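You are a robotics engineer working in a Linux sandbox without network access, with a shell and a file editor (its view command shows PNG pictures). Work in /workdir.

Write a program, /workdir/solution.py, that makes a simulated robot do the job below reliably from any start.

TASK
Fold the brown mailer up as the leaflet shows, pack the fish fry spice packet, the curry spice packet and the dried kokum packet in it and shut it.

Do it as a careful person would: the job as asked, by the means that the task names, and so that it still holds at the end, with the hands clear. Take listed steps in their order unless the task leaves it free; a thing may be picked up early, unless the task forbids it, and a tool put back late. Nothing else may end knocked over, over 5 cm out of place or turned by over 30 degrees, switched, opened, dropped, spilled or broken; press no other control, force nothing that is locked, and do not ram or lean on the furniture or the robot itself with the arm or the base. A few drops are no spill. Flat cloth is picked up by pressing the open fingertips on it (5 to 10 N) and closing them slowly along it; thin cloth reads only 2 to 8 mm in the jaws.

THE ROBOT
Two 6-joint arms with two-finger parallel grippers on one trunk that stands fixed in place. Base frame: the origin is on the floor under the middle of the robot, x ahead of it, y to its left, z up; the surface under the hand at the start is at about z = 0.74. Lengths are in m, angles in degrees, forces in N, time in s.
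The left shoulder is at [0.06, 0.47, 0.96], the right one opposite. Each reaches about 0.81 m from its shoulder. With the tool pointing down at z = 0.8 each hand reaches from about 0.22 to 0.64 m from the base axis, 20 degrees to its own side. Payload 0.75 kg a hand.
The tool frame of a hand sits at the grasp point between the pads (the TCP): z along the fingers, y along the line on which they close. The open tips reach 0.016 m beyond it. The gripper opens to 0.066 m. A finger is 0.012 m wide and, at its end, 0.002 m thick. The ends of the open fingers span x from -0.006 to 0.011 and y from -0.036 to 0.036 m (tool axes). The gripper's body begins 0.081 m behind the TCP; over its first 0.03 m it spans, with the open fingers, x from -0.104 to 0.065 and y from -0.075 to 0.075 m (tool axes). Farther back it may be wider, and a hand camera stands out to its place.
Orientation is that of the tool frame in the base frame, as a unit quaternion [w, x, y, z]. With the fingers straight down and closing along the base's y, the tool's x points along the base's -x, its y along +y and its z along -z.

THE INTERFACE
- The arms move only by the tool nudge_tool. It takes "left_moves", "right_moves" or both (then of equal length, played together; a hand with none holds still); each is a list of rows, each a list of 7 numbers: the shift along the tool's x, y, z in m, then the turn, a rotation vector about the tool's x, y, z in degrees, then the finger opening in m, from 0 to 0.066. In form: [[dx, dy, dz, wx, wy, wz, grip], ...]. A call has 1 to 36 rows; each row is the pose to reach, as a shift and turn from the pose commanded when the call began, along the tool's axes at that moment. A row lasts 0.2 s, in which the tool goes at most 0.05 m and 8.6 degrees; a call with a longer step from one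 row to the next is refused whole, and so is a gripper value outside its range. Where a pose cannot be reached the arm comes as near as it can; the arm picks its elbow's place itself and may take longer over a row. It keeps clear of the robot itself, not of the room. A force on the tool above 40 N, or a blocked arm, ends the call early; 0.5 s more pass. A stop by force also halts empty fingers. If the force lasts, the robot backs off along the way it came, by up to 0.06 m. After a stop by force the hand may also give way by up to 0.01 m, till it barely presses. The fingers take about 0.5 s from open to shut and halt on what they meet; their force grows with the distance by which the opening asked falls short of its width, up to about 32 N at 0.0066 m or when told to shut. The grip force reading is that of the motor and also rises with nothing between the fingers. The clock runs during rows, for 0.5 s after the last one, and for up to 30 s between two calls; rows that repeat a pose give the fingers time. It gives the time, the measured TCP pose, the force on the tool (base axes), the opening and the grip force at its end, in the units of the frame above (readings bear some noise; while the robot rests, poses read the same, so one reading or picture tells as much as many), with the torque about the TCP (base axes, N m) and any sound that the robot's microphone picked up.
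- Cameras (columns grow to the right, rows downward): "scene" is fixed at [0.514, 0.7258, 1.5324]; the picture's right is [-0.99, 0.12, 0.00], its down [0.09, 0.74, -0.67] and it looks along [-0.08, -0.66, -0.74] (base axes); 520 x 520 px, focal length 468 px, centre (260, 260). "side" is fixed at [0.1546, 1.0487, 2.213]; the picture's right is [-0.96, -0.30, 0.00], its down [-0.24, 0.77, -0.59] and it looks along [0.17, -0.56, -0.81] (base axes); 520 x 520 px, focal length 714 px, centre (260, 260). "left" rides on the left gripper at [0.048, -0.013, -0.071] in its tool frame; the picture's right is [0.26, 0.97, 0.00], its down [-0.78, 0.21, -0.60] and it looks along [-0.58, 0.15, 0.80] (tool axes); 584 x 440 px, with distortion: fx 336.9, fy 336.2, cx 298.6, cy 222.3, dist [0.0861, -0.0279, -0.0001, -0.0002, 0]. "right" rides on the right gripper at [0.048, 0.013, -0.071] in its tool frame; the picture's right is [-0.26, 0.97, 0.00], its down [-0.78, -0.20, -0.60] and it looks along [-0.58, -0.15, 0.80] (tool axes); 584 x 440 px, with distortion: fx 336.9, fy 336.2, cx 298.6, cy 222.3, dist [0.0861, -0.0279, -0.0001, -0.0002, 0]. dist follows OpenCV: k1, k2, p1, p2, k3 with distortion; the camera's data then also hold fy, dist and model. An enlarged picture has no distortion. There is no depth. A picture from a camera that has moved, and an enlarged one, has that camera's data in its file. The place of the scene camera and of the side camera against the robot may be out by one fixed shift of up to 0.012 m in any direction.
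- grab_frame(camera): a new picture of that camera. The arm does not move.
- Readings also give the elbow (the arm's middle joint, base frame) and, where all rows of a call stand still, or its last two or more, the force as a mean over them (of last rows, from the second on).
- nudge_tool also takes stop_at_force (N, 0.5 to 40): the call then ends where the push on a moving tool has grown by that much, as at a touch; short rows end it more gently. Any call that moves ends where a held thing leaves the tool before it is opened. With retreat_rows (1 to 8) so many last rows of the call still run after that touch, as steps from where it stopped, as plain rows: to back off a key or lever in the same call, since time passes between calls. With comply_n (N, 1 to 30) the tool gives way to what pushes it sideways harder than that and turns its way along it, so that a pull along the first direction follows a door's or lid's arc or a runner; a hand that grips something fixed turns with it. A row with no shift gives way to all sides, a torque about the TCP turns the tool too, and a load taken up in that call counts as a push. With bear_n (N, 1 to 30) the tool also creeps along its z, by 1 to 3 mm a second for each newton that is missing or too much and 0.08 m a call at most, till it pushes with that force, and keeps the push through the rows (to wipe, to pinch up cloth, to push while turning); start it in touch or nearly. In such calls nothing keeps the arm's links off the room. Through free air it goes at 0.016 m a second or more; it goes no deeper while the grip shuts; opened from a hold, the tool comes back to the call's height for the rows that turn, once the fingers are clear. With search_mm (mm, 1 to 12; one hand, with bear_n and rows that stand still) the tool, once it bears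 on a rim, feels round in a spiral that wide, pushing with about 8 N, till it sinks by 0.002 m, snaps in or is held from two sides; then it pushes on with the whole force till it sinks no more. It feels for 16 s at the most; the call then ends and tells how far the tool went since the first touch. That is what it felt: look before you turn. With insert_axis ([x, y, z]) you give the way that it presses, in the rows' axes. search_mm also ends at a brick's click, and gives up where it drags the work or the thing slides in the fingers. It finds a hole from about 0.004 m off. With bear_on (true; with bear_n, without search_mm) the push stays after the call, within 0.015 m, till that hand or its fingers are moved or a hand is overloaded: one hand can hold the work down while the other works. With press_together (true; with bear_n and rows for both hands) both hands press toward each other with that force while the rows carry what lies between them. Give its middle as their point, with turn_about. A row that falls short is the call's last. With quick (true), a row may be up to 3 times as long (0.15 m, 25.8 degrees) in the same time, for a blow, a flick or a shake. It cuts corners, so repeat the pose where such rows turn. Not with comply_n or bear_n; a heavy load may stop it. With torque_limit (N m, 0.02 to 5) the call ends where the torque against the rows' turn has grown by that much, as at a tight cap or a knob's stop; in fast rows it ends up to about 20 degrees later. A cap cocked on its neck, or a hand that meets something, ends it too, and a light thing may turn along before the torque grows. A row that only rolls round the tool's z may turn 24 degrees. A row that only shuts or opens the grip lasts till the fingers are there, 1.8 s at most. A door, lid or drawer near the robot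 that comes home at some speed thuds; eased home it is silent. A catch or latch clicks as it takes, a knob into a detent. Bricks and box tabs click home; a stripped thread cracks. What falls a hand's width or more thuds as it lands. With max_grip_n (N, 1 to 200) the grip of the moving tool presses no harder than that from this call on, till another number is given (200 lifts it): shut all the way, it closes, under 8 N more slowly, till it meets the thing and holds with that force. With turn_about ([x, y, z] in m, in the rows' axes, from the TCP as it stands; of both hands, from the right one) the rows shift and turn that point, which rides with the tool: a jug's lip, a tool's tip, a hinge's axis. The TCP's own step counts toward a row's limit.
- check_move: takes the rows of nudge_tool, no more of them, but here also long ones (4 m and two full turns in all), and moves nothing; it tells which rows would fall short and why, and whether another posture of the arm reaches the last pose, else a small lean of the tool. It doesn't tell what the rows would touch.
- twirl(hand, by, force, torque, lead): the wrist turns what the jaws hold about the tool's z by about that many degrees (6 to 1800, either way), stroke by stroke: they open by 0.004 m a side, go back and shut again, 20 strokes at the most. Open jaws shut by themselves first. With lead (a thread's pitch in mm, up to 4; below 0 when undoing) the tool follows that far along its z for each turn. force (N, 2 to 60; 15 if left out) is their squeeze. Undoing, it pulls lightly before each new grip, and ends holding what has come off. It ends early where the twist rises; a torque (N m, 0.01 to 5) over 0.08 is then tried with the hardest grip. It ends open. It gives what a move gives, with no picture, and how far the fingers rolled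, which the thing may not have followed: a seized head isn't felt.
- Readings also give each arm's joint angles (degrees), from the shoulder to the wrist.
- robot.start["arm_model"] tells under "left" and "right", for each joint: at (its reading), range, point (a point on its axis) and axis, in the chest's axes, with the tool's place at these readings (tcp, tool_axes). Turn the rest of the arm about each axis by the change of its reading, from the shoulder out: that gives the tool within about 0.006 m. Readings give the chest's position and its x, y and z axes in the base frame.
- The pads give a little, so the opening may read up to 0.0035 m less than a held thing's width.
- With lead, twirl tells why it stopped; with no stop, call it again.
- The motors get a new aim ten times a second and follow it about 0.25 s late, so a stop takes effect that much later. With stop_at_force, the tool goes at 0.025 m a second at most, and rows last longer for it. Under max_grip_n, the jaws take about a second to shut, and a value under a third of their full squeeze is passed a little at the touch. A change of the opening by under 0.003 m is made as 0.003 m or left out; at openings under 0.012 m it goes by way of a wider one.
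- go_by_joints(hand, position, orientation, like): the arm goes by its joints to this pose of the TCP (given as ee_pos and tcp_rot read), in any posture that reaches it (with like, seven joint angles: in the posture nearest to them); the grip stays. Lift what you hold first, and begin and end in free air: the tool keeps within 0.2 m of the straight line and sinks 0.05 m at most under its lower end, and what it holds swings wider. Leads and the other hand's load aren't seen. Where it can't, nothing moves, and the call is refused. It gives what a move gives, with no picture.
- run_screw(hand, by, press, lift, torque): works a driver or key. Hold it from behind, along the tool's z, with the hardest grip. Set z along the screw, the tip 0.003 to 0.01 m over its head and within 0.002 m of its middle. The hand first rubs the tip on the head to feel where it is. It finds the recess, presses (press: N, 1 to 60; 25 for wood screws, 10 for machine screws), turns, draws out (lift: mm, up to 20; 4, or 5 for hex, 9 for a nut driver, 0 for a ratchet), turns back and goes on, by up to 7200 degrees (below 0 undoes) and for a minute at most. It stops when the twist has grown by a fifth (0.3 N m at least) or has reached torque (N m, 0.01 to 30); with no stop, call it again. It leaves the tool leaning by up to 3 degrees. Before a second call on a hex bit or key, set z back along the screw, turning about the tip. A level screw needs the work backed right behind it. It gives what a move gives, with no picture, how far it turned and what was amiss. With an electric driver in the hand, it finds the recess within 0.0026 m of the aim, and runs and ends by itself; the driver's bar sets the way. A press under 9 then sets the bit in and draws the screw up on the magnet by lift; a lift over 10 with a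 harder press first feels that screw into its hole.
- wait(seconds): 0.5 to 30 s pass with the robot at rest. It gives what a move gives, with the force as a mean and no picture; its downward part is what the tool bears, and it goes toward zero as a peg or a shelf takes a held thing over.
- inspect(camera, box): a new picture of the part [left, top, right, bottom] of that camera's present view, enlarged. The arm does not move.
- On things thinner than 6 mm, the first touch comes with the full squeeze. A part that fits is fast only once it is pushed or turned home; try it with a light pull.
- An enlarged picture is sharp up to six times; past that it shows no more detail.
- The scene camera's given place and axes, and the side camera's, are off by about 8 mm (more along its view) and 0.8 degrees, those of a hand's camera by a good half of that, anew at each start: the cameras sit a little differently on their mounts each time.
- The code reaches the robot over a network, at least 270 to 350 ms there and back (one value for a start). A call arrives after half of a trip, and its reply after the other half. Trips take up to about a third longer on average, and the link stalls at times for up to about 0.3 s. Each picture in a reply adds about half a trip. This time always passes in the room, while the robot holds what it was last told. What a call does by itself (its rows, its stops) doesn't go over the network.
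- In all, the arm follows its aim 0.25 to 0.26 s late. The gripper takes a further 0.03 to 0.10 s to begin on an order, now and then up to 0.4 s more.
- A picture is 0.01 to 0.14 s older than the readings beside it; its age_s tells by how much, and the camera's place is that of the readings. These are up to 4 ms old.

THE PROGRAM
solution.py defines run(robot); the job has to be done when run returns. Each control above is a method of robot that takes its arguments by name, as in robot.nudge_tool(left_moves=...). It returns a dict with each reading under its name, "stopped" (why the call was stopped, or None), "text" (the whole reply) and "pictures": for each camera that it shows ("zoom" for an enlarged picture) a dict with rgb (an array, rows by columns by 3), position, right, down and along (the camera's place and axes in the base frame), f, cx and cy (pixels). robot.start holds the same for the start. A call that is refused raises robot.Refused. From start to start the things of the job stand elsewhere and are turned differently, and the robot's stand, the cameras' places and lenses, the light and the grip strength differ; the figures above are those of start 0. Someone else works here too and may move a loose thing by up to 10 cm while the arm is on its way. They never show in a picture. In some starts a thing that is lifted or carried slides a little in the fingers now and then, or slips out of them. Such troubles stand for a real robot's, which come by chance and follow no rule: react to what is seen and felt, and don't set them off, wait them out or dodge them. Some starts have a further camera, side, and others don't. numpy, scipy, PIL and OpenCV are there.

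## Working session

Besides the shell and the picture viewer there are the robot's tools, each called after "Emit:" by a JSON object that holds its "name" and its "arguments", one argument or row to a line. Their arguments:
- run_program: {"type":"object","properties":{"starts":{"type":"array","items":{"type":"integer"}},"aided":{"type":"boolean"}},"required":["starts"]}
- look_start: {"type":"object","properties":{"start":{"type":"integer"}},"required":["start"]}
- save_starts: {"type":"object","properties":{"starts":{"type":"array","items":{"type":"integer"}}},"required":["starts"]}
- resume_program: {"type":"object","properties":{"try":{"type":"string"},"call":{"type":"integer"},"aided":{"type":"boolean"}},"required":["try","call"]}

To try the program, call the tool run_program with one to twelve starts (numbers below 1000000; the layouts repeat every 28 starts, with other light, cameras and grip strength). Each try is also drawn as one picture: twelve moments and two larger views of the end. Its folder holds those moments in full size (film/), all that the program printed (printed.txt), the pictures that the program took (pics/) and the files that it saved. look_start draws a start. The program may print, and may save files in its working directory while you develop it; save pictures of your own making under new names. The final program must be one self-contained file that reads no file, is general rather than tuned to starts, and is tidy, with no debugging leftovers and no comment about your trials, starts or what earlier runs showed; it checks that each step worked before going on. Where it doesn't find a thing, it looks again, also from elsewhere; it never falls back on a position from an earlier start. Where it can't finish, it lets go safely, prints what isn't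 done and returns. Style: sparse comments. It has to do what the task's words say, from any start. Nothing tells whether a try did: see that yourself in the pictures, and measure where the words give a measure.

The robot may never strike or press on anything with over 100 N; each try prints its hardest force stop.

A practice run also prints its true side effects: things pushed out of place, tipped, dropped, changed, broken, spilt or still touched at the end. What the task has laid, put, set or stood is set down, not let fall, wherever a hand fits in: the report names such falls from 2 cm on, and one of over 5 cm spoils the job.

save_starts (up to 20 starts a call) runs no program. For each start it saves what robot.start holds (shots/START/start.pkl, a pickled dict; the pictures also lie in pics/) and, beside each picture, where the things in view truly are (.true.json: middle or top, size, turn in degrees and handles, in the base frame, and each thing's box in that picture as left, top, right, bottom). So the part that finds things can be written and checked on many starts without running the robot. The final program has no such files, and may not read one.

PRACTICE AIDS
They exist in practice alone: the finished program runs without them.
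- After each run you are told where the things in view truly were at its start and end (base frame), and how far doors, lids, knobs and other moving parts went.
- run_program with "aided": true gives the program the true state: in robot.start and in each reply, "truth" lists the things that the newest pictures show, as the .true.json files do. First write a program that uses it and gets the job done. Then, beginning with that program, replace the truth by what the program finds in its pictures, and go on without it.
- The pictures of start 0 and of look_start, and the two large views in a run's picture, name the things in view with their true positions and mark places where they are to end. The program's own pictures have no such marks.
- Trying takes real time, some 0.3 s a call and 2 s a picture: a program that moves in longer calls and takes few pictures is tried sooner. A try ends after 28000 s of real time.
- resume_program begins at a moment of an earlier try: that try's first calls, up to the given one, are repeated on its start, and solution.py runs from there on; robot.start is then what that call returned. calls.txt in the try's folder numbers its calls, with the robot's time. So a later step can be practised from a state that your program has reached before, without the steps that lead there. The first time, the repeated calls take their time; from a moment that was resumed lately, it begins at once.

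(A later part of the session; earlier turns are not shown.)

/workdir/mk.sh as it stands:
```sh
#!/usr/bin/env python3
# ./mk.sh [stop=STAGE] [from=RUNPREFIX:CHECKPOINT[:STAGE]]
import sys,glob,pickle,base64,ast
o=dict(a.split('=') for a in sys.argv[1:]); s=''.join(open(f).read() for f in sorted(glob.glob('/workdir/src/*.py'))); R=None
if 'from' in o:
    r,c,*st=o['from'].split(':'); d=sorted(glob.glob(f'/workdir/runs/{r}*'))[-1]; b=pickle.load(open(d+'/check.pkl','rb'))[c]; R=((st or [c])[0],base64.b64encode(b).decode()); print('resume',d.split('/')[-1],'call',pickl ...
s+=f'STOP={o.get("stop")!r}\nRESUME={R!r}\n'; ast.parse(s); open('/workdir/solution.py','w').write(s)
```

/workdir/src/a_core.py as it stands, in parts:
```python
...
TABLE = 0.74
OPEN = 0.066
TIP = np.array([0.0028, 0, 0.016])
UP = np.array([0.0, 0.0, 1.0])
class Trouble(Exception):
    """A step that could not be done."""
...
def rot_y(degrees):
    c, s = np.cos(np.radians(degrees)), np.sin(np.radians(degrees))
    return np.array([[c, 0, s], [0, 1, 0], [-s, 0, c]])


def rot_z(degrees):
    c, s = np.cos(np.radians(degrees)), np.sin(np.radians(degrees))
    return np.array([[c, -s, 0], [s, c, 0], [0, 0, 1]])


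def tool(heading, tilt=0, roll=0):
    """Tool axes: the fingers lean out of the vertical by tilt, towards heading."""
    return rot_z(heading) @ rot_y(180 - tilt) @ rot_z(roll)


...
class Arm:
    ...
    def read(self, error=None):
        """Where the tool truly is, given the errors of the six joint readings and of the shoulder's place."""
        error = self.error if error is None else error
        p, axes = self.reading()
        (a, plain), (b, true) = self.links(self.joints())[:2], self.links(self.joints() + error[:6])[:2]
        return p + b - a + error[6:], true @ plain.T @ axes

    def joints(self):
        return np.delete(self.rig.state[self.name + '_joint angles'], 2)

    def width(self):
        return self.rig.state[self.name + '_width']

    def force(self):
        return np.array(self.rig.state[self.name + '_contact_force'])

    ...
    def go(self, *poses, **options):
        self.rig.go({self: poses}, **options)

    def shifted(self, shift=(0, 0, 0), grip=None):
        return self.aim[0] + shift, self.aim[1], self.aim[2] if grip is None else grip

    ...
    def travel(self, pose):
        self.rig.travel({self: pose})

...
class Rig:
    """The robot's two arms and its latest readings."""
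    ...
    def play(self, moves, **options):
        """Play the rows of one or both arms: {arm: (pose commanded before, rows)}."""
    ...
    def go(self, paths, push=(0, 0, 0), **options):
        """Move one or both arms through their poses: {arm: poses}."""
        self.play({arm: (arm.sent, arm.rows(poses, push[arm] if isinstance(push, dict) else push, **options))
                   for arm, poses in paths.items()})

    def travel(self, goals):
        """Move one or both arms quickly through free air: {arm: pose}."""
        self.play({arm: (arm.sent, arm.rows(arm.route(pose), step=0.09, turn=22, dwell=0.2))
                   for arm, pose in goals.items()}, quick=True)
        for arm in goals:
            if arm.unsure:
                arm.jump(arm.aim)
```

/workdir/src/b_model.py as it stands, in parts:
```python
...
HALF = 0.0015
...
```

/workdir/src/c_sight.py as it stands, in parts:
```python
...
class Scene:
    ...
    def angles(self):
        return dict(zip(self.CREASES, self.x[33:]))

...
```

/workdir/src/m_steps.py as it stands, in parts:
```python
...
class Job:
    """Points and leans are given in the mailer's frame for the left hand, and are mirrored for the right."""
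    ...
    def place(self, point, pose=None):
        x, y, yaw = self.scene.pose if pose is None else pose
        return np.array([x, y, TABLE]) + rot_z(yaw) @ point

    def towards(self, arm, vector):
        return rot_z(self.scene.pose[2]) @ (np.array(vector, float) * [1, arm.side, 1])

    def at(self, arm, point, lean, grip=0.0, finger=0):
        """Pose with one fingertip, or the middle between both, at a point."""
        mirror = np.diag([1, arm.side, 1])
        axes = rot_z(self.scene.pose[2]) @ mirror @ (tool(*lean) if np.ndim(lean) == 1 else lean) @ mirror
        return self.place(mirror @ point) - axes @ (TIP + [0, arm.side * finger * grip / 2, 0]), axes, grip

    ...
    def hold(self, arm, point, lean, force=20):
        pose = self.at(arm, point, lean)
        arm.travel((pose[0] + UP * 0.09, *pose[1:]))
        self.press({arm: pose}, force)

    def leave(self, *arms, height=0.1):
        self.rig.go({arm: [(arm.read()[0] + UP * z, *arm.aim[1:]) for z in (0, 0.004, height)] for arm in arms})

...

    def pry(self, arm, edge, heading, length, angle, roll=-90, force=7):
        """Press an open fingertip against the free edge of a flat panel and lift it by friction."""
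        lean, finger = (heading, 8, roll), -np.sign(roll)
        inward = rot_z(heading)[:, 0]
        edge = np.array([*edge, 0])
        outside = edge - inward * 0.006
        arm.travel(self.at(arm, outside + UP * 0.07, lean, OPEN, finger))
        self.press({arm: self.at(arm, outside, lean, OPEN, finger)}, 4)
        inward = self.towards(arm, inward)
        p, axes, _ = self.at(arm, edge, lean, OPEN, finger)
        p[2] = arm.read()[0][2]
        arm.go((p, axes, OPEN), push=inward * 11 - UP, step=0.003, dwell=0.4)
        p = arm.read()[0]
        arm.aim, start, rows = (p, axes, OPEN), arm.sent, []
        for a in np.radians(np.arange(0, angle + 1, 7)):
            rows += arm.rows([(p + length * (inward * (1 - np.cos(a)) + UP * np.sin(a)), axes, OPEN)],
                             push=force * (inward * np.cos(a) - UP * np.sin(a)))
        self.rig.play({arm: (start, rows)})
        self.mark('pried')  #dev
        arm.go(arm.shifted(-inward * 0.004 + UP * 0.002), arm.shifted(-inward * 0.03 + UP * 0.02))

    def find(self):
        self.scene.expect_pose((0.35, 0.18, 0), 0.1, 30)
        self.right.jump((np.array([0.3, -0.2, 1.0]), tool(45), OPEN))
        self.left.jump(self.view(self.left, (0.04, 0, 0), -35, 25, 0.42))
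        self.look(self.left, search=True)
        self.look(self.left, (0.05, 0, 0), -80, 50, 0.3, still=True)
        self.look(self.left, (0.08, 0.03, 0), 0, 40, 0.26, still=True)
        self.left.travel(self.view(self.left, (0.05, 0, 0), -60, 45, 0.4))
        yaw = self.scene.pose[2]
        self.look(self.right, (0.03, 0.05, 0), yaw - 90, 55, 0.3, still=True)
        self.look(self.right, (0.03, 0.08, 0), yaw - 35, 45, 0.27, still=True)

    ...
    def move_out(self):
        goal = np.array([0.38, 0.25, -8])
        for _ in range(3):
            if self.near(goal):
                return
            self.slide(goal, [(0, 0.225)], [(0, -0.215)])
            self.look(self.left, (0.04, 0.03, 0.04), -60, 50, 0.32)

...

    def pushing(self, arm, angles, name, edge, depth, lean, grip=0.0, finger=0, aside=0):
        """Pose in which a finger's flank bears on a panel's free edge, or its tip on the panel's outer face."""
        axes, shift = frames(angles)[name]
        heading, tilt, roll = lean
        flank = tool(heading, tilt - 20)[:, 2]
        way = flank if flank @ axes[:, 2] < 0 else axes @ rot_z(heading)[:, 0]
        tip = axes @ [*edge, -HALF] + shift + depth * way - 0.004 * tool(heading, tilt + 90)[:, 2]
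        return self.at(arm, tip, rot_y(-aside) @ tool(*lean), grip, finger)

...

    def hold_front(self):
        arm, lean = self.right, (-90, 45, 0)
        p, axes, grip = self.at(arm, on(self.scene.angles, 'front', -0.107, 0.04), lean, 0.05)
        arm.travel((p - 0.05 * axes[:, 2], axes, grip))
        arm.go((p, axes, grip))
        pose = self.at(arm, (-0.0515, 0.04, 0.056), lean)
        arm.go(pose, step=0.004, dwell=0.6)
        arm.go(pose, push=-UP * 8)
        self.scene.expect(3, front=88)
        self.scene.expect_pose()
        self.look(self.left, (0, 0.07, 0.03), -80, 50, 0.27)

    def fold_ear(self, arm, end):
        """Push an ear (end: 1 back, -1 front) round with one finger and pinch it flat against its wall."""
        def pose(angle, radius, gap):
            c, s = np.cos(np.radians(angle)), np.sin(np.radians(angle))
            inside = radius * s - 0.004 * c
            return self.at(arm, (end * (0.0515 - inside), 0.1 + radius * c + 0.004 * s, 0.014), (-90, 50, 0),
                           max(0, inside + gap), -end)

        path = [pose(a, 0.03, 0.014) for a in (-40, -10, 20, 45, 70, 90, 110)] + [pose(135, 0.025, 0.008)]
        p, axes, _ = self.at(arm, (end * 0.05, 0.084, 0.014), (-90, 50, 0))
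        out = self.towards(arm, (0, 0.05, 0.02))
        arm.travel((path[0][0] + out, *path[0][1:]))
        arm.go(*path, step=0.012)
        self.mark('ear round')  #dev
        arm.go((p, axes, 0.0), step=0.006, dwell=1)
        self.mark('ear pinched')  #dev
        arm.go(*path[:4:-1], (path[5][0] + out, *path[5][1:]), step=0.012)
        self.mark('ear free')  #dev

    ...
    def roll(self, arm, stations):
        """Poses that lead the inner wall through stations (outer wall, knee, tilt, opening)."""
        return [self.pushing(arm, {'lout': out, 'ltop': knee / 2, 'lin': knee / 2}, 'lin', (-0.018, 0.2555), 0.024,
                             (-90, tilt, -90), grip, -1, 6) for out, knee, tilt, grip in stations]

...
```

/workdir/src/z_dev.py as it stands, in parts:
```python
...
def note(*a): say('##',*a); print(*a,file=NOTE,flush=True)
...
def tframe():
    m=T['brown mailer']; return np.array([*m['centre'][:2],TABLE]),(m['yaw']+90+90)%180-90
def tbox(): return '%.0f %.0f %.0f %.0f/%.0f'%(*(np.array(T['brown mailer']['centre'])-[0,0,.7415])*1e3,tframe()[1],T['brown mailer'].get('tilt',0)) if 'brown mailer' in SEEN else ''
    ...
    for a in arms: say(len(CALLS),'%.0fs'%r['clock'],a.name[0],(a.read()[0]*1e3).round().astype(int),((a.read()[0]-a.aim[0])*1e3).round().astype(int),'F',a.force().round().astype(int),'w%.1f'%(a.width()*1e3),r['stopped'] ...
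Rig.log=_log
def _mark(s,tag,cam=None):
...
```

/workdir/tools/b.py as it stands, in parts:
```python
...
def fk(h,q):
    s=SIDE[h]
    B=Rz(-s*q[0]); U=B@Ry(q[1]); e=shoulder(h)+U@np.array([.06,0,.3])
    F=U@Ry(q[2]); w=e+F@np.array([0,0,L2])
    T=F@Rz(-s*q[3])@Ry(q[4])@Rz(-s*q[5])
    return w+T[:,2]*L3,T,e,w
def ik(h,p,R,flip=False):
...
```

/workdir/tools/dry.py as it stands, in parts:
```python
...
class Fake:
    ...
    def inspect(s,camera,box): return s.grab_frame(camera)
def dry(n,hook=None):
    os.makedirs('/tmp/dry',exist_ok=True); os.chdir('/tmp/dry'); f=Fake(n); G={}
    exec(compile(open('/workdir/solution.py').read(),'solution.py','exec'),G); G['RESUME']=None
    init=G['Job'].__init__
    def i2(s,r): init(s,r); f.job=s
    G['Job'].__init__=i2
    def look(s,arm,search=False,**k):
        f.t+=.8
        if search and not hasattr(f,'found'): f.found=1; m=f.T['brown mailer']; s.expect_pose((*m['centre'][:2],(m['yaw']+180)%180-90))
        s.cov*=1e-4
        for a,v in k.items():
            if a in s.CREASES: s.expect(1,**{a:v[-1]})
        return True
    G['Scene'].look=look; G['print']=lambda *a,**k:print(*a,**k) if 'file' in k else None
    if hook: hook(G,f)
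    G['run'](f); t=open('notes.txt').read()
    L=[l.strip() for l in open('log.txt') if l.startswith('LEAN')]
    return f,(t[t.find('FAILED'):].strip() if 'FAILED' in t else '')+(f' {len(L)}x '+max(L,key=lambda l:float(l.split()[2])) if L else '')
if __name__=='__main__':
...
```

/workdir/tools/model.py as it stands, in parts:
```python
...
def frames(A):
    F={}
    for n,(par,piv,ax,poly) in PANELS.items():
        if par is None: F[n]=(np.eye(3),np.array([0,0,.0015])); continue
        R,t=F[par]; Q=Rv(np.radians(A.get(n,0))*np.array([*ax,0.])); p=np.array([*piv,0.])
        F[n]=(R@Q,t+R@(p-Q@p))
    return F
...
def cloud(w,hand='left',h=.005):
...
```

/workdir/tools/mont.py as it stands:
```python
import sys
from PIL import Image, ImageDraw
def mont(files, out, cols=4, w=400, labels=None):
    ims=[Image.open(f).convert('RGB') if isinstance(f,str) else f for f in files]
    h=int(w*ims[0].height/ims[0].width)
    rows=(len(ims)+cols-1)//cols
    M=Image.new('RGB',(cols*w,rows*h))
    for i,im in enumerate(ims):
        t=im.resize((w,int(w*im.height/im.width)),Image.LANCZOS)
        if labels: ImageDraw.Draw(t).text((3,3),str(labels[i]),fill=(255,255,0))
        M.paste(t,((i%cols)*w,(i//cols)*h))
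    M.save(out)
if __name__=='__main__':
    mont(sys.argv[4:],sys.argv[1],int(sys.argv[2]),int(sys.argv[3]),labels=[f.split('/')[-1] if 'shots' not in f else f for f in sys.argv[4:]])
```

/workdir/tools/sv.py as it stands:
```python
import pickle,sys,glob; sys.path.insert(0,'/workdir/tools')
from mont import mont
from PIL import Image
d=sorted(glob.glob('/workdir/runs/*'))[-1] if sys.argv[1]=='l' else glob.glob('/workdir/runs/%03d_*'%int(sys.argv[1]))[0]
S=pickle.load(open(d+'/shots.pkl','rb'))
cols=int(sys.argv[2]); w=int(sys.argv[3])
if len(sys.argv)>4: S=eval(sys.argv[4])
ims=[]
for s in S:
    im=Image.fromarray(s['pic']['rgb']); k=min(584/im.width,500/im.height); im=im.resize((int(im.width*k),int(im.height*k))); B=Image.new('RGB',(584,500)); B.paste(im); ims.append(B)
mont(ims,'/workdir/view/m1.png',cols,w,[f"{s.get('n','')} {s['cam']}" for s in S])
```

```bash
cd /workdir && rm src/x_exp.py && python3 - <<'EOF'
import re
s=open('src/z_dev.py').read()
s=s.replace("Rig.log=_log","""    for k,v in r.items():
        if 'out of reach' in k: note(len(CALLS),'REACH',k[:5],v[:150])
Rig.log=_log""")
open('src/z_dev.py','w').write(s)

s=open('src/a_core.py').read()
s=s.replace('''    def joints(self):
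''','''    def tip(self, finger=0):
        """Where one fingertip, or the middle between both, truly is."""
        p, axes = self.read()
        return p + axes @ (TIP + [0, self.side * finger * self.width() / 2, 0])

    def joints(self):
''')
open('src/a_core.py','w').write(s)

s=open('src/m_steps.py').read()
a=s.index('    def pry('); b=s.index('    def find(')
s=s[:a]+'''    def pry(self, arm, edge, heading, length, angle):
        """Slide an open fingertip along the table against a flat panel's free edge and lift that by friction."""
        way = self.towards(arm, rot_z(heading)[:, 0])
        p, axes, _ = self.at(arm, (*edge, 0), (heading, 6, -90), OPEN, 1)
        goal = self.place((edge[0], edge[1] * arm.side, 0))

        def pose(ahead, height):
            return p + way * ahead + UP * height, axes, OPEN

        arm.travel(pose(-0.012, 0.07))
        arm.go(pose(-0.012, 0.02), pose(-0.011, 0.008), step=0.015)
        arm.go(pose(-0.008, 0), push=-UP * 5, step=0.003)
        ahead, floor = (arm.tip(1) - goal) @ np.column_stack([way, UP])
        L = ['%.1f/%.1f' % (ahead * 1e3, floor * 1e3)]; height = floor  #dev
        for _ in range(6):
            before, lift = ahead, arm.tip(1)[2] - TABLE - floor
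            arm.go(arm.shifted(way * 0.004 - UP * max(0, lift - 0.0003)), push=(way - UP) * 2.5)
            ahead, height = (arm.tip(1) - goal) @ np.column_stack([way, UP])
            floor = min(floor, height)
            L.append('%.1f/%.1f' % (ahead * 1e3, height * 1e3))  #dev
            if ahead > -0.004 and ahead - before < 0.0012:
                break
        start = arm.sent
        rows = arm.rows([pose(ahead, floor)], push=way * 7.5 - UP * 2, step=0.003, dwell=0.4)
        for a in np.radians(np.arange(0, angle + 1, 7)):
            rows += arm.rows([pose(ahead + length * (1 - np.cos(a)), floor + length * np.sin(a))],
                             push=6 * (way * np.cos(a) - UP * np.sin(a)))
        self.rig.play({arm: (start, rows)})
        self.mark('pried ' + ' '.join(L))  #dev
        arm.go(arm.shifted(-way * 0.004 + UP * 0.002), arm.shifted(-way * 0.02 + UP * 0.02))

'''+s[b:]
s=s.replace("goal = np.array([0.38, 0.25, -8])","goal = np.array([0.39, 0.25, -6])")
a=s.index('    def pushing('); b=s.index('    def hold_front(')
s=s[:a]+'''    def pushing(self, arm, angles, name, edge, depth, lean, grip, finger, aside=0):
        """Pose in which a finger's flank bears on a panel's free edge, or its tip on the panel's outer face."""
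        axes, shift = frames(angles)[name]
        heading, tilt = lean
        flank = tool(heading, tilt + (5 if finger > 0 else -20))[:, 2]
        way = flank if flank @ axes[:, 2] < 0 else axes @ rot_z(heading)[:, 0]
        tip = axes @ [*edge, -HALF] + shift + depth * way - 0.003 * (finger < 0) * tool(heading, tilt + 90)[:, 2]
        return self.at(arm, tip, rot_y(-aside) @ tool(heading, tilt, -90), grip, finger)

    def sweep_front(self):
        arm = self.left
        path = [self.pushing(arm, {'front': a}, 'front', (-0.125, -0.04), min(0.014, 0.0735 * np.radians(a) - 0.005),
                             (0, np.interp(a, (50, 135), (6, 28))), np.interp(a, (70, 120), (OPEN, 0.03)), 1)
                for a in np.linspace(self.scene.angles['front'], 146, 12)]
        start = path[0][0] + self.towards(arm, (-0.008, 0, 0))
        arm.travel((start + UP * 0.06, *path[0][1:]))
        arm.go((start, *path[0][1:]), step=0.02)
        arm.go(*path, step=0.015, dwell=6)
        self.mark('front held')  #dev
        arm.go(*path[:3:-1], (path[4][0] + self.towards(arm, (-0.01, 0, 0.07)), *path[4][1:]), step=0.02)

    def raise_front(self):
        arm = self.left
        self.hold(self.right, (0.015, 0.125, 0.003), (-88, 42, 0), 25)
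        self.look(arm, (-0.06, 0, 0), -60, 40, 0.26)
        for _ in range(3):
            self.pry(arm, (-0.125, -0.06), 0, 0.0735, 56)
            self.look(arm, (-0.06, 0, 0), -60, 40, 0.26, front=(0, 22))
            if self.scene.angles['front'] > 12:
                break
        else:
            raise Trouble('the front wall stays flat')
        self.sweep_front()
        self.leave(self.right, height=0.06)
        self.look(arm, (-0.01, 0.03, 0.04), -70, 50, 0.3, front=(15, 40, 60, 82))

'''+s[b:]
s=s.replace("(-90, tilt, -90), grip, -1, 6)","(-90, tilt), grip, -1, 6)")
s=s.replace("for a in (-40, -10, 20, 45, 70, 90, 110)]","for a in (-45, -10, 20, 45, 70, 90, 110)]")
open('src/m_steps.py','w').write(s)

s=open('tools/dry.py').read()
s=s.replace("    if hook: hook(G,f)\n","""    import model; from scipy.spatial import cKDTree
    W={}; play=G['Rig'].play
    def body(a,pose,h=.012):
        p,R,w=pose; C=model.cloud(w,a.name,h)[0]; X=p+C@R.T; q=ik(a.name,p,R)
        if q is None: return X,X
        e,wr=fk(a.name,q)[2:]; return X,np.linspace(e,wr,12)
    def play2(rig,moves,**k):
        st=[l for l in open('notes.txt') if '>>' in l][-1].split()[-1]; ln=[x.lineno for x in __import__('traceback').extract_stack() if x.name==st]
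        for a,(s0,rows) in moves.items():
            o=rig.left if a is rig.right else rig.right
            for i in list(range(0,len(rows),2))+[len(rows)-1]:
                X,F=body(a,rows[i]); Y,H=body(o,moves[o][1][min(i,len(moves[o][1])-1)] if o in moves else o.aim)
                d={'platform':np.maximum(X[:,0]-.175,X[:,2]-.83).min()-.005,'hands':min(cKDTree(Y).query(X)[0].min(),cKDTree(H).query(X)[0].min()-.03,cKDTree(Y).query(F)[0].min()-.03)-.012}
                for n,v in d.items():
                    if v<0: key=(st,*ln,a.name[0],n); W[key]=min(W.get(key,0),round(v*1e3))
        play(rig,moves,**k)
    if len(sys.argv)<4: G['Rig'].play=play2
    if hook: hook(G,f)
""").replace("if L else '')","if L else '')+(f' {W}' if W else '')")
open('tools/dry.py','w').write(s)
EOF
./mk.sh && time python3 tools/dry.py 23
```

```text
23 125 calls 261 s  16x LEAN right 4.5 45.0 [0.33 0.2  0.75] {('raise_front', 883, 'l', 'hands'): -5, ('raise_front', 889, 'l', 'hands'): -1}
real	0m1.714s
user	0m1.761s
sys	0m0.052s
```

```bash
cd /workdir && sed -i "s/self.pry(arm, (-0.125, -0.06), 0, 0.0735, 56)/self.pry(arm, (-0.125, -0.045), 0, 0.0735, 56)/; s/'front', (-0.125, -0.04), min/'front', (-0.125, -0.02), min/" src/m_steps.py && ./mk.sh && python3 tools/dry.py all; ./mk.sh from=023_start23:move_out
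```

```text
0 125 calls 259 s  16x LEAN right 4.5 45.0 [0.33 0.2  0.75] {('raise_front', 883, 'l', 'hands'): 0}
resume 023_start23 call 45
```

Emit:
{"name": "resume_program", "arguments": {
  "try": "023_start23",
  "call": 45,
  "aided": true
}}

```text
start 23: the program ran to its end; ended at 212 s after 74 calls; force stops 0; side effects: spice mailer right side is still touched; picture: runs/026_start23/film.png
truly, at the start (base frame, m): brown mailer middle [0.397, 0.313, 0.741], turned -111.0 degrees; fish fry spice packet middle [0.327, -0.259, 0.752], turned 6.0 degrees; brown mailer inside top [0.4, 0.312, 0.743], turned -111.0 degrees; curry spice packet middle [0.322, -0.164, 0.752], turned -1.0 degrees; dried kokum packet middle [0.317, -0.069, 0.752], turned 5.0 degrees; narrow parcel tray middle [0.322, -0.164, 0.745], turned 3.0 degrees; brown mailer right front ear middle [0.272, 0.23, 0.741], turned to -0.0 degrees (shut 90.0, open 0.0); brown mailer right outer wall middle [0.347, 0.183, 0.741], turned to -0.0 degrees (shut 90.0, open 0.0); brown mailer right inner wall middle [0.319, 0.109, 0.741], turned to 0.0 degrees (shut 90.0, open 0.0); brown mailer front wall middle [0.315, 0.345, 0.741], turned to -0.0 degrees (shut 90.0, open 0.0); brown mailer right wall top middle [0.332, 0.145, 0.741], turned to 0.0 degrees (shut 90.0, open 0.0); brown mailer right back ear middle [0.434, 0.168, 0.741], turned to 0.0 degrees (shut 90.0, open 0.0); brown mailer back wall middle [0.479, 0.282, 0.741], turned to -0.0 degrees (shut 90.0, open 0.0); brown mailer left front ear middle [0.359, 0.459, 0.741], turned to -0.0 degrees (shut 90.0, open 0.0); brown mailer right lid wing middle [0.516, 0.141, 0.741], turned to 0.0 degrees (shut 90.0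, open 0.0); brown mailer left outer wall middle [0.446, 0.444, 0.741], turned to -0.0 degrees (shut 90.0, open 0.0)
truly, at the end (base frame, m): brown mailer middle [0.39, 0.246, 0.741], turned -96.0 degrees; fish fry spice packet middle [0.326, -0.259, 0.752], turned 6.0 degrees; brown mailer inside top [0.394, 0.246, 0.743], turned -96.0 degrees; curry spice packet middle [0.322, -0.164, 0.752], turned -1.0 degrees; dried kokum packet middle [0.317, -0.069, 0.752], turned 5.0 degrees; brown mailer right outer wall middle [0.376, 0.107, 0.741], turned to -0.0 degrees (shut 90.0, open 0.0); brown mailer right wall top middle [0.372, 0.067, 0.742], turned to 0.5 degrees (shut 90.0, open 0.0); brown mailer right back ear middle [0.442, 0.119, 0.775], turned to -18.0 degrees (shut 90.0, open 0.0); brown mailer right inner wall middle [0.368, 0.028, 0.742], turned to -0.2 degrees (shut 90.0, open 0.0); brown mailer right front ear middle [0.292, 0.133, 0.742], turned to 0.1 degrees (shut 90.0, open 0.0); brown mailer right lid wing middle [0.477, 0.118, 0.847], turned to -10.1 degrees (shut 90.0, open 0.0); brown mailer back wall middle [0.448, 0.24, 0.778], turned to 80.7 degrees (shut 90.0, open 0.0); brown mailer left front ear middle [0.317, 0.377, 0.742], turned to 0.2 degrees (shut 90.0, open 0.0); brown mailer front wall middle [0.303, 0.255, 0.742], turned to 0.1 degrees (shut 90.0, open 0.0); brown mailer lid middle [0.486, 0.236, 0.851], turned to -32.3 degrees (shut 90.0, open 0.0); brown mailer left outer wall middle [0.404, 0.385, 0.742], turned to 0.0 degrees (shut 90.0, open 0.0)
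truly, parts that move: brown mailer right front ear turns from 90 (shut) to 0 (open) degrees: -0 at the start, -0 to 0.1 on the way, 0.1 at the end; brown mailer right outer wall turns from 90 (shut) to 0 (open) degrees: -0 at the start, -0 to 0.1 on the way, -0 at the end; brown mailer right inner wall turns from 90 (shut) to 0 (open) degrees: 0 at the start, -0.2 to 0.2 on the way, -0.2 at the end; brown mailer front wall turns from 90 (shut) to 0 (open) degrees: -0 at the start, -0 to 0.1 on the way, 0.1 at the end; brown mailer right wall top turns from 90 (shut) to 0 (open) degrees: 0 at the start, -0.2 to 0.6 on the way, 0.5 at the end; brown mailer right back ear turns from 90 (shut) to 0 (open) degrees: 0 at the start, -38.4 to 0.1 on the way, -18 at the end; brown mailer back wall turns from 90 (shut) to 0 (open) degrees: -0 at the start, -0 to 149.8 on the way, 80.7 at the end; brown mailer left front ear turns from 90 (shut) to 0 (open) degrees: -0 at the start, -0 to 0.2 on the way, 0.2 at the end
FAILED Trouble('the front wall stays flat')
```

```bash
cd /workdir && ./nt
```

```text
== 026_start23
45 75s >> move_out
52 look l 98 3 -0 .8 back=38 lwing=19
59 look l 110 2 1 .5 back=37 lwing=19?
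59 102s >> set_back
63 look l 113 3 1 .5 back=37(37) lwing=19?
66 pinched | 393 246 -1 -7/0 back=37 lwing=22
68 farthest | 391 247 -1 -6/0 back=150 lbe=-38 lid=-60 lwing=-12 rbe=-38 rwing=-23
74 look l 62/132/134 2 -1 .8 back=81(81) lid=-32(-32) lbe=-21 lwing=4(-3)? rbe=-19(-18) rwing=-9(-10)
75 134s >> raise_front
80 look l 89 2 0 1.0 back=82(81) lid=-35(-32) lbe=-19 lwing=4? rbe=-19(-18) rwing=-9(-10)
90 pried -10.3/.9 -10.2/1.0 -10.0/1.0 -9.8/.6 -9.7/.6 -9.4/.8 -4.3/.8 | 390 246 -1 -6/0 back=81 lid=-32 rbe=-18 rwing=-10
93 look l 97/94 2 0 .9 back=83(81) lid=-37(-32) lbe=-19 lwing=4? rbe=-20(-18) rwing=-9(-10)
103 pried -33.4/1.7 -24.3/3.0 -20.0/1.8 -15.5/1.7 -11.5/1.6 -8.0/1.3 -3.7/2.0 | 390 246 -1 -6/0 back=81 lid=-32 rbe=-18 rwing=-10
106 look l 99/96 2 0 .9 back=83(81) lid=-37(-32) lbe=-17? lwing=4? rbe=-20(-18) rwing=-9(-10)
116 pried -32.4/1.5 -23.5/3.0 -19.8/2.0 -15.7/1.1 -15.5/1.1 -15.3/1.1 -15.1/1.0 | 390 246 -1 -6/0 back=81 lid=-32 rbe=-18 rwing=-10
119 look l 96/93 2 0 .9 back=83(81) lid=-38(-32) lbe=-17? lwing=4? rbe=-20(-18) rwing=-9(-10)
FAILED Trouble('the front wall stays flat') [('raise_front', 888)]
```

```bash
cd /workdir && ./lg | awk '/^## 80/,/^## 106/' | cut -d'|' -f1; python3 - <<'EOF'
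import pickle,numpy as np
L=pickle.load(open('/workdir/runs/026_start23/log.pkl','rb'))
for i in (80,81,82,83,88,89,90,93,94,95,96,97):
    d=L[i]; print(i+1,d['left_joint angles'],d['left_width'],d['left_wrist_torque'])
EOF
```

```text
## 80 look l 89 2 0 1.0 back=82(81) lid=-35(-32) lbe=-19 lwing=4? rbe=-19(-18) rwing=-9(-10)
81 146s l [282 212 830] [-2 -1 1] F [-1 2 1] w65.9 
82 148s l [284 212 768] [-1 -1 0] F [-1 0 2] w65.9 
83 150s l [285 213 760] [-2 1 1] F [-4 3 10] w65.9 
84 151s l [285 213 760] [-6 1 1] F [-13 8 15] w65.9 
85 152s l [286 212 760] [-10 1 1] F [-14 9 20] w65.9 
86 153s l [286 212 759] [-13 1 0] F [-17 10 21] w66.2 
87 154s l [286 212 759] [-17 1 0] F [-20 12 21] w66.2 
88 155s l [287 211 759] [-21 1 0] F [-23 12 23] w66.2 
89 156s l [291 209 759] [-20 -1 0] F [-12 6 6] w65.9 
90 161s l [307 207 821] [-16 -2 0] F [0 0 -2] w65.9 
## 90 pried -10.3/.9 -10.2/1.0 -10.0/1.0 -9.8/.6 -9.7/.6 -9.4/.8 -4.3/.8 
91 162s l [283 206 841] [-21 -4 1] F [2 -2 -2] w65.9 
92 165s l [261 336 884] [-12 -2 6] F [2 -2 0] w65.9 
## 93 look l 97/94 2 0 .9 back=83(81) lid=-37(-32) lbe=-19 lwing=4? rbe=-20(-18) rwing=-9(-10)
94 170s l [262 211 831] [-21 -3 2] F [-2 2 1] w65.9 
95 172s l [261 214 770] [-23 0 2] F [-1 0 1] w65.9 
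96 173s l [262 215 760] [-25 1 1] F [-1 3 1] w65.9 
97 174s l [271 214 762] [-20 1 2] F [0 2 2] w65.9 
98 175s l [275 213 760] [-19 0 2] F [-1 2 1] w65.9 
99 176s l [280 213 760] [-19 1 2] F [-2 1 1] w65.9 
100 177s l [284 212 760] [-19 0 2] F [-1 2 1] w65.9 
101 178s l [287 211 760] [-20 -1 2] F [-2 2 0] w65.9 
102 179s l [292 211 761] [-19 0 2] F [-3 2 1] w65.9 
103 184s l [307 209 823] [-17 -1 1] F [0 0 -1] w65.9 
## 103 pried -33.4/1.7 -24.3/3.0 -20.0/1.8 -15.5/1.7 -11.5/1.6 -8.0/1.3 -3.7/2.0 
104 185s l [284 208 843] [-20 -4 1] F [2 -2 -1] w65.9 
105 188s l [261 336 884] [-11 -3 5] F [2 -2 0] w65.9 
## 106 look l 99/96 2 0 .9 back=83(81) lid=-37(-32) lbe=-17? lwing=4? rbe=-20(-18) rwing=-9(-10)
81 [52.4, 10.6, 0.0, 125.1, -6.6, 39.1, 138.7] 0.0659 [0.03, -0.03, -0.01]
82 [52.1, 21.0, 0.0, 126.4, -9.0, 27.7, 141.7] 0.0659 [0.07, 0.01, 0.01]
83 [51.6, 22.5, 0.0, 126.1, -8.8, 27.1, 140.6] 0.0659 [0.07, 0.45, -0.07]
84 [51.6, 22.7, 0.0, 125.7, -8.5, 27.4, 138.9] 0.0659 [0.06, 0.72, -0.23]
89 [50.9, 24.0, 0.0, 123.1, -7.0, 30.1, 134.8] 0.0659 [-0.17, -0.02, -0.09]
90 [49.2, 15.6, 0.0, 119.6, -5.0, 41.3, 131.2] 0.0659 [-0.1, -0.04, -0.06]
91 [52.3, 10.9, 0.0, 121.7, -4.8, 44.7, 133.5] 0.0659 [-0.1, -0.06, -0.01]
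94 [54.8, 9.9, 0.0, 126.0, -5.4, 41.3, 136.7] 0.0659 [0.02, 0.03, 0.01]
95 [54.7, 19.8, 0.0, 127.9, -7.1, 30.0, 138.5] 0.0659 [0.07, 0.1, 0.01]
96 [54.4, 21.6, 0.0, 127.9, -7.9, 28.3, 139.0] 0.0659 [0.0, -0.04, -0.03]
97 [53.3, 21.7, 0.0, 126.9, -7.8, 28.3, 137.9] 0.0659 [0.01, 0.04, 0.01]
98 [52.7, 22.2, 0.0, 126.3, -7.6, 28.3, 137.5] 0.0659 [0.03, -0.03, -0.03]
```

```bash
cd /workdir && python3 - <<'EOF'
import pickle,numpy as np
L=pickle.load(open('/workdir/runs/026_start23/log.pkl','rb'))
std=set(L[80])
for i in range(82,91):
    d=L[i]; print(i+1,{k:v for k,v in d.items() if k not in std},d['stopped'],d['clock'],d['left_ee_pos'],len(d['call'][1]['left_moves']),np.round(d['call'][1]['left_moves'][-1],4))
EOF
```

```text
83 {} None 149.6 [0.2838, 0.2103, 0.76] 3 [ 0.0004 -0.0036  0.0092 -0.001  -0.0196 -0.1076  0.066 ]
84 {} None 150.6 [0.284, 0.2095, 0.76] 1 [-1.000e-04 -9.600e-03 -1.300e-03  6.781e-01  4.617e-01 -7.690e-02
  6.600e-02]
85 {} None 151.6 [0.2842, 0.2092, 0.7599] 1 [-0.0011 -0.0028  0.0005 -0.3372 -0.2276 -0.2648  0.066 ]
86 {} None 152.6 [0.2847, 0.2088, 0.7592] 1 [-0.0002 -0.004   0.0004 -0.0009  0.0135 -0.0532  0.066 ]
87 {} None 153.7 [0.2849, 0.2085, 0.759] 1 [-0.0003 -0.0041  0.0004  0.0202 -0.0048  0.0019  0.066 ]
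88 {} None 154.7 [0.2853, 0.2078, 0.759] 1 [-0.0003 -0.0041  0.0004  0.0198 -0.0049  0.002   0.066 ]
89 {} None 155.7 [0.2901, 0.206, 0.759] 1 [-0.0003 -0.0041  0.0004  0.0195 -0.005   0.002   0.066 ]
90 {} None 160.7 [0.3055, 0.2034, 0.8212] 18 [ 4.000e-04 -2.290e-02 -6.630e-02  8.889e-01  5.792e-01 -1.162e-01
  6.600e-02]
91 {} None 161.9 [0.2812, 0.2033, 0.8413] 2 [ 0.0028  0.0274 -0.0211 -0.9902 -0.3295  0.5128  0.066 ]
```

```bash
cd /workdir && python3 - <<'EOF'
s=open('src/m_steps.py').read()
a=s.index("        arm.travel(pose(-0.012, 0.07))"); b=s.index("        for a in np.radians(np.arange(0, angle + 1, 7)):")
s=s[:a]+'''        arm.travel(pose(-0.011, 0.07))
        arm.go(pose(-0.011, 0.02), pose(-0.01, 0.008), step=0.015)
        arm.go(pose(-0.007, 0), push=-UP * 4, step=0.003)
        floor = min(0.001, arm.tip(1)[2] - TABLE)
        L = []; rec = lambda: L.append('%.1f/%.1f' % tuple((arm.tip(1) - goal) @ np.column_stack([way, UP]) * 1e3)); rec()  #dev
        start = arm.sent
        rows = arm.rows([pose(0, floor)], push=way * 7.5 - UP * 9, step=0.004)
        for down in (7, 5.5, 4, 2.5):
            rows += arm.rows([pose(0, floor)], push=way * 7.5 - UP * down)
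        self.rig.play({arm: (start, rows)})
        rec()  #dev
        ahead, start, rows = np.clip((arm.tip(1) - goal) @ way, 0, 0.004), arm.sent, []
'''+s[b:]
s=s.replace("self.mark('pried ' + ' '.join(L))","rec(); self.mark('pried ' + ' '.join(L))")
open('src/m_steps.py','w').write(s)
s=open('src/a_core.py').read()
s=s.replace("            if arm.unsure:\n","            if arm.unsure or np.linalg.norm(arm.read()[0] - arm.aim[0]) > 0.009:\n                note('jump', arm.name, arm.unsure, ((arm.read()[0] - arm.aim[0]) * 1e3).round())  #dev\n")
open('src/a_core.py','w').write(s)
EOF
./mk.sh from=026_start23:raise_front
```

```text
resume 026_start23 call 75
```

Emit:
{"name": "resume_program", "arguments": {
  "try": "026_start23",
  "call": 75,
  "aided": true
}}

```text
start 23: the program ran to its end; ended at 192 s after 29 calls; force stops 0; side effects: spice mailer right side is still touched; picture: runs/027_start23/film.png
truly, at the start (base frame, m): brown mailer middle [0.397, 0.313, 0.741], turned -111.0 degrees; fish fry spice packet middle [0.327, -0.259, 0.752], turned 6.0 degrees; brown mailer inside top [0.4, 0.312, 0.743], turned -111.0 degrees; curry spice packet middle [0.322, -0.164, 0.752], turned -1.0 degrees; dried kokum packet middle [0.317, -0.069, 0.752], turned 5.0 degrees; narrow parcel tray middle [0.322, -0.164, 0.745], turned 3.0 degrees; brown mailer right front ear middle [0.272, 0.23, 0.741], turned to -0.0 degrees (shut 90.0, open 0.0); brown mailer right outer wall middle [0.347, 0.183, 0.741], turned to -0.0 degrees (shut 90.0, open 0.0); brown mailer right inner wall middle [0.319, 0.109, 0.741], turned to 0.0 degrees (shut 90.0, open 0.0); brown mailer front wall middle [0.315, 0.345, 0.741], turned to -0.0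 degrees (shut 90.0, open 0.0); brown mailer right wall top middle [0.332, 0.145, 0.741], turned to 0.0 degrees (shut 90.0, open 0.0); brown mailer right back ear middle [0.434, 0.168, 0.741], turned to 0.0 degrees (shut 90.0, open 0.0); brown mailer back wall middle [0.479, 0.282, 0.741], turned to -0.0 degrees (shut 90.0, open 0.0); brown mailer left front ear middle [0.359, 0.459, 0.741], turned to -0.0 degrees (shut 90.0, open 0.0); brown mailer right lid wing middle [0.516, 0.141, 0.741], turned to 0.0 degrees (shut 90.0, open 0.0); brown mailer left outer wall middle [0.446, 0.444, 0.741], turned to -0.0 degrees (shut 90.0, open 0.0)
truly, at the end (base frame, m): brown mailer middle [0.406, 0.243, 0.742], turned -101.0 degrees; fish fry spice packet middle [0.325, -0.262, 0.752], turned 6.0 degrees; brown mailer inside top [0.41, 0.242, 0.743], turned -101.0 degrees; curry spice packet middle [0.32, -0.167, 0.752], turned -1.0 degrees; dried kokum packet middle [0.316, -0.072, 0.752], turned 5.0 degrees; brown mailer right outer wall middle [0.38, 0.105, 0.741], turned to 0.1 degrees (shut 90.0, open 0.0); brown mailer right wall top middle [0.373, 0.066, 0.741], turned to 0.7 degrees (shut 90.0, open 0.0); brown mailer right back ear middle [0.447, 0.111, 0.774], turned to -18.0 degrees (shut 90.0, open 0.0); brown mailer right inner wall middle [0.365, 0.028, 0.742], turned to -0.4 degrees (shut 90.0, open 0.0); brown mailer right front ear middle [0.298, 0.138, 0.744], turned to 1.3 degrees (shut 90.0, open 0.0); brown mailer right lid wing middle [0.485, 0.107, 0.846], turned to -10.1 degrees (shut 90.0, open 0.0); brown mailer back wall middle [0.464, 0.232, 0.778], turned to 79.1 degrees (shut 90.0, open 0.0); brown mailer left front ear middle [0.344, 0.379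, 0.744], turned to 0.2 degrees (shut 90.0, open 0.0); brown mailer front wall middle [0.32, 0.259, 0.743], turned to 2.5 degrees (shut 90.0, open 0.0); brown mailer lid middle [0.504, 0.224, 0.85], turned to -32.3 degrees (shut 90.0, open 0.0); brown mailer left outer wall middle [0.432, 0.38, 0.742], turned to -0.2 degrees (shut 90.0, open 0.0)
truly, parts that move: brown mailer right front ear turns from 90 (shut) to 0 (open) degrees: -0 at the start, -0 to 1.4 on the way, 1.3 at the end; brown mailer right outer wall turns from 90 (shut) to 0 (open) degrees: -0 at the start, -0 to 0.1 on the way, 0.1 at the end; brown mailer right inner wall turns from 90 (shut) to 0 (open) degrees: 0 at the start, -0.5 to 0.2 on the way, -0.4 at the end; brown mailer front wall turns from 90 (shut) to 0 (open) degrees: -0 at the start, -0 to 2.5 on the way, 2.5 at the end; brown mailer right wall top turns from 90 (shut) to 0 (open) degrees: 0 at the start, -0.2 to 0.7 on the way, 0.7 at the end; brown mailer right back ear turns from 90 (shut) to 0 (open) degrees: 0 at the start, -38.4 to 0.1 on the way, -18 at the end; brown mailer back wall turns from 90 (shut) to 0 (open) degrees: -0 at the start, -0 to 149.8 on the way, 79.1 at the end; brown mailer left front ear turns from 90 (shut) to 0 (open) degrees: -0 at the start, -0 to 0.2 on the way, 0.2 at the end
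FAILED Trouble('the front wall stays flat')
```

```bash
cd /workdir && ./nt
```

```text
== 027_start23
75 134s >> raise_front
80 look l 87 2 0 .8 back=82(81) lid=-35(-32) lbe=-19 lwing=4? rbe=-20(-18) rwing=-9(-10)
85 pried -9.2/.7 2.3/1.7 38.8/61.5 | 395 244 0 -7/0 back=80 lid=-32 rbe=-18 rwing=-10
88 look l 89/86 2 1 .3 back=82(80) lid=-36(-32) lbe=-17 lwing=4? rbe=-20(-18) rwing=-9(-10)
93 pried -8.7/.9 3.4/1.1 38.2/60.0 | 402 243 0 -9/0 back=80 lid=-32 rbe=-18 rwing=-10
96 look l 92/91 2 0 .4 back=82(80) lid=-37(-32) lbe=-17 lwing=4? rbe=-20(-18) rwing=-9(-10)
101 pried -9.0/1.0 1.7/1.1 37.2/59.5 | 406 243 0 -11/0 back=79 front=2 lid=-32 rbe=-18 rwing=-10
104 look l 95/89 2 -0 1.0 front=3(2) back=81(79) lid=-36(-32) lbe=-17 lwing=4? rbe=-20(-18) rwing=-8(-10)
FAILED Trouble('the front wall stays flat') [('raise_front', 886)]
```

```bash
cd /workdir && cat > src/x_exp.py <<'EOF'


def pry3(self, arm, name, edge, heading, length, angles, first=7.5, force=6, tilt=6):
    way = self.towards(arm, rot_z(heading)[:, 0])
    p, axes, _ = self.at(arm, (*edge, 0), (heading, tilt, -90), OPEN, 1)
    goal = self.place((edge[0], edge[1] * arm.side, 0))
    pose = lambda ahead, height: (p + way * ahead + UP * height, axes, OPEN)
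    true = lambda: tframe()[0] + rot_z(tframe()[1]) @ (*edge, 0)
    e0 = true()
    def rec(tag):
        M = np.column_stack([way, UP])
        note(tag, '%.1f/%.1f' % tuple((arm.tip(1) - goal) @ M * 1e3), 'moved %.1f' % ((true() - e0) @ way * 1e3), (arm.force() @ M).round(), T[name]['now'], 'far %.1f' % ((arm.tip(-1)[2] - TABLE) * 1e3), tbox())
    arm.travel(pose(-0.011, 0.07))
    arm.go(pose(-0.011, 0.02), pose(-0.01, 0.008), step=0.015)
    arm.go(pose(-0.007, 0), push=-UP * 4, step=0.003); rec('land')
    floor = min(0.001, arm.tip(1)[2] - TABLE)
    arm.go(pose(0, floor), push=way * first - UP * 9, step=0.004); rec('load')
    for down in (6, 4, 2):
        arm.go(pose(0, floor), push=way * first - UP * down); rec(down)
    self.rig.robot.inspect(camera='left', box=[200, 150, 584, 440])
    ahead = np.clip((arm.tip(1) - goal) @ way, 0, 0.004)
    for a in np.radians(angles):
        arm.go(pose(ahead + length * (1 - np.cos(a)), floor + length * np.sin(a)), push=force * (way * np.cos(a) - UP * np.sin(a))); rec('a%.0f' % np.degrees(a))
    arm.go(arm.shifted(-way * 0.004), arm.shifted(-way * 0.02 + UP * 0.02))
    self.scene.x[30:33] = self.gauge + [*tframe()[0][:2], tframe()[1]]


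def exp(self):
    arm = self.left
    self.hold(self.right, (0.015, 0.125, 0.003), (-88, 42, 0), 25)
    self.look(arm, (-0.06, 0, 0), -60, 40, 0.26)
    self.gauge = self.scene.pose - [*tframe()[0][:2], tframe()[1]]
    pry3(self, arm, 'front', (-0.125, -0.045), 0, 0.0735, (0, 3, 6, 10, 15))
    pry3(self, arm, 'front', (-0.125, -0.045), 0, 0.0735, (0, 3, 6, 10, 15, 22, 30, 40), first=5, force=4, tilt=12)


Job.STAGES += (exp,)
EOF
./mk.sh from=026_start23:raise_front:exp
```

```text
resume 026_start23 call 75
```

Emit:
{"name": "resume_program", "arguments": {
  "try": "026_start23",
  "call": 75,
  "aided": true
}}

```text
start 23: the program ran to its end; ended at 179 s after 36 calls; force stops 0; side effects: spice mailer right side is still touched; picture: runs/028_start23/film.png
truly, at the start (base frame, m): brown mailer middle [0.397, 0.313, 0.741], turned -111.0 degrees; fish fry spice packet middle [0.327, -0.259, 0.752], turned 6.0 degrees; brown mailer inside top [0.4, 0.312, 0.743], turned -111.0 degrees; curry spice packet middle [0.322, -0.164, 0.752], turned -1.0 degrees; dried kokum packet middle [0.317, -0.069, 0.752], turned 5.0 degrees; narrow parcel tray middle [0.322, -0.164, 0.745], turned 3.0 degrees; brown mailer right front ear middle [0.272, 0.23, 0.741], turned to -0.0 degrees (shut 90.0, open 0.0); brown mailer right outer wall middle [0.347, 0.183, 0.741], turned to -0.0 degrees (shut 90.0, open 0.0); brown mailer right inner wall middle [0.319, 0.109, 0.741], turned to 0.0 degrees (shut 90.0, open 0.0); brown mailer front wall middle [0.315, 0.345, 0.741], turned to -0.0 degrees (shut 90.0, open 0.0); brown mailer right wall top middle [0.332, 0.145, 0.741], turned to 0.0 degrees (shut 90.0, open 0.0); brown mailer right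 back ear middle [0.434, 0.168, 0.741], turned to 0.0 degrees (shut 90.0, open 0.0); brown mailer back wall middle [0.479, 0.282, 0.741], turned to -0.0 degrees (shut 90.0, open 0.0); brown mailer left front ear middle [0.359, 0.459, 0.741], turned to -0.0 degrees (shut 90.0, open 0.0); brown mailer right lid wing middle [0.516, 0.141, 0.741], turned to 0.0 degrees (shut 90.0, open 0.0); brown mailer left outer wall middle [0.446, 0.444, 0.741], turned to -0.0 degrees (shut 90.0, open 0.0)
truly, at the end (base frame, m): brown mailer middle [0.4, 0.243, 0.742], turned -99.0 degrees; fish fry spice packet middle [0.326, -0.261, 0.752], turned 6.0 degrees; brown mailer inside top [0.404, 0.243, 0.743], turned -99.0 degrees; curry spice packet middle [0.321, -0.166, 0.752], turned -1.0 degrees; dried kokum packet middle [0.316, -0.071, 0.752], turned 5.0 degrees; brown mailer right outer wall middle [0.379, 0.105, 0.741], turned to 0.1 degrees (shut 90.0, open 0.0); brown mailer right wall top middle [0.372, 0.066, 0.741], turned to 0.6 degrees (shut 90.0, open 0.0); brown mailer right back ear middle [0.445, 0.113, 0.775], turned to -18.0 degrees (shut 90.0, open 0.0); brown mailer right inner wall middle [0.366, 0.027, 0.742], turned to -0.4 degrees (shut 90.0, open 0.0); brown mailer front wall middle [0.314, 0.257, 0.742], turned to 0.9 degrees (shut 90.0, open 0.0); brown mailer right front ear middle [0.296, 0.136, 0.743], turned to 1.2 degrees (shut 90.0, open 0.0); brown mailer right lid wing middle [0.481, 0.111, 0.847], turned to -10.2 degrees (shut 90.0, open 0.0); brown mailer back wall middle [0.457, 0.234, 0.778], turned to 80.3 degrees (shut 90.0, open 0.0); brown mailer lid middle [0.497, 0.228, 0.851], turned to -32.3 degrees (shut 90.0, open 0.0); brown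 mailer left front ear middle [0.334, 0.378, 0.743], turned to 0.2 degrees (shut 90.0, open 0.0); brown mailer left outer wall middle [0.422, 0.382, 0.742], turned to -0.0 degrees (shut 90.0, open 0.0)
truly, parts that move: brown mailer right front ear turns from 90 (shut) to 0 (open) degrees: -0 at the start, -0 to 1.2 on the way, 1.2 at the end; brown mailer right outer wall turns from 90 (shut) to 0 (open) degrees: -0 at the start, -0 to 2.1 on the way, 0.1 at the end; brown mailer right inner wall turns from 90 (shut) to 0 (open) degrees: 0 at the start, -0.4 to 0 on the way, -0.4 at the end; brown mailer front wall turns from 90 (shut) to 0 (open) degrees: -0 at the start, -0 to 10 on the way, 0.9 at the end; brown mailer right wall top turns from 90 (shut) to 0 (open) degrees: 0 at the start, 0 to 0.6 on the way, 0.6 at the end; brown mailer right back ear turns from 90 (shut) to 0 (open) degrees: 0 at the start, -18 to 0 on the way, -18 at the end; brown mailer back wall turns from 90 (shut) to 0 (open) degrees: -0 at the start, -0 to 80.9 on the way, 80.3 at the end; brown mailer left front ear turns from 90 (shut) to 0 (open) degrees: -0 at the start, -0 to 0.2 on the way, 0.2 at the end
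```

```bash
cd /workdir && ./nt; python3 tools/sv.py l 2 600 'S[-2:]'
```

```text
== 028_start23
75 134s >> exp
80 look l 91 2 -0 1.0 back=82(81) lid=-34(-32) lbe=-19 lwing=4? rbe=-19(-18) rwing=-9(-10)
land -9.3/1.0 moved .0 [-6. 12.] .1 far 7.7 390 245 0 -6/0
load -8.9/.9 moved .0 [-19. 23.] .1 far 7.2 390 245 0 -6/0
6 2.8/2.2 moved 4.6 [-9. -.] .4 far 9.2 396 244 0 -8/0
4 3.0/2.3 moved 4.6 [-10. -1.] .4 far 9.4 396 244 0 -8/0
2 3.2/2.5 moved 4.6 [-9. -1.] .5 far 9.6 396 244 0 -8/0
a0 2.9/2.4 moved 4.6 [-10. .] .5 far 9.2 396 244 0 -8/0
a3 3.0/3.1 moved 5.6 [-7. -3.] .9 far 9.6 397 244 0 -8/0
a6 3.4/6.5 moved 5.6 [-8. -4.] 3.5 far 13.1 397 244 0 -8/0
a10 3.9/10.3 moved 5.6 [-6. -4.] 6.4 far 17.0 397 244 0 -8/1
a15 4.7/16.5 moved 5.6 [-6. -6.] 10.0 far 23.1 397 244 3 -8/2
land -9.2/1.2 moved .0 [-6. 12.] .0 far 14.4 397 244 0 -8/0
load -8.8/1.1 moved .0 [-19. 26.] .0 far 13.9 397 244 0 -8/0
6 -.1/2.4 moved 1.3 [-6. -1.] .1 far 15.7 399 244 0 -9/0
4 -.1/2.5 moved 1.3 [-7. -1.] .1 far 15.8 399 244 0 -9/0
2 .9/2.5 moved 2.2 [-10. -.] .2 far 16.2 400 244 0 -9/0
a0 1.1/2.7 moved 2.4 [-9. -1.] .2 far 16.4 400 243 0 -9/0
a3 1.0/2.8 moved 2.4 [-6. -3.] .3 far 16.5 400 243 0 -9/0
a6 4.7/9.5 moved 3.4 [. -2.] .9 far 23.6 401 243 0 -9/0
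a10 7.8/15.3 moved 2.4 [-. -2.] .9 far 29.8 400 243 0 -9/0
a15 9.6/21.0 moved 2.4 [-1. -2.] .9 far 35.5 400 243 0 -9/0
a22 11.0/30.0 moved 2.4 [-1. -2.] .9 far 44.3 400 243 0 -9/0
a30 14.9/37.9 moved 2.4 [-1. -2.] .9 far 51.9 400 243 0 -9/0
a40 20.8/49.0 moved 2.4 [-. -2.] .9 far 63.1 400 243 0 -9/0
111 179s >> end
```

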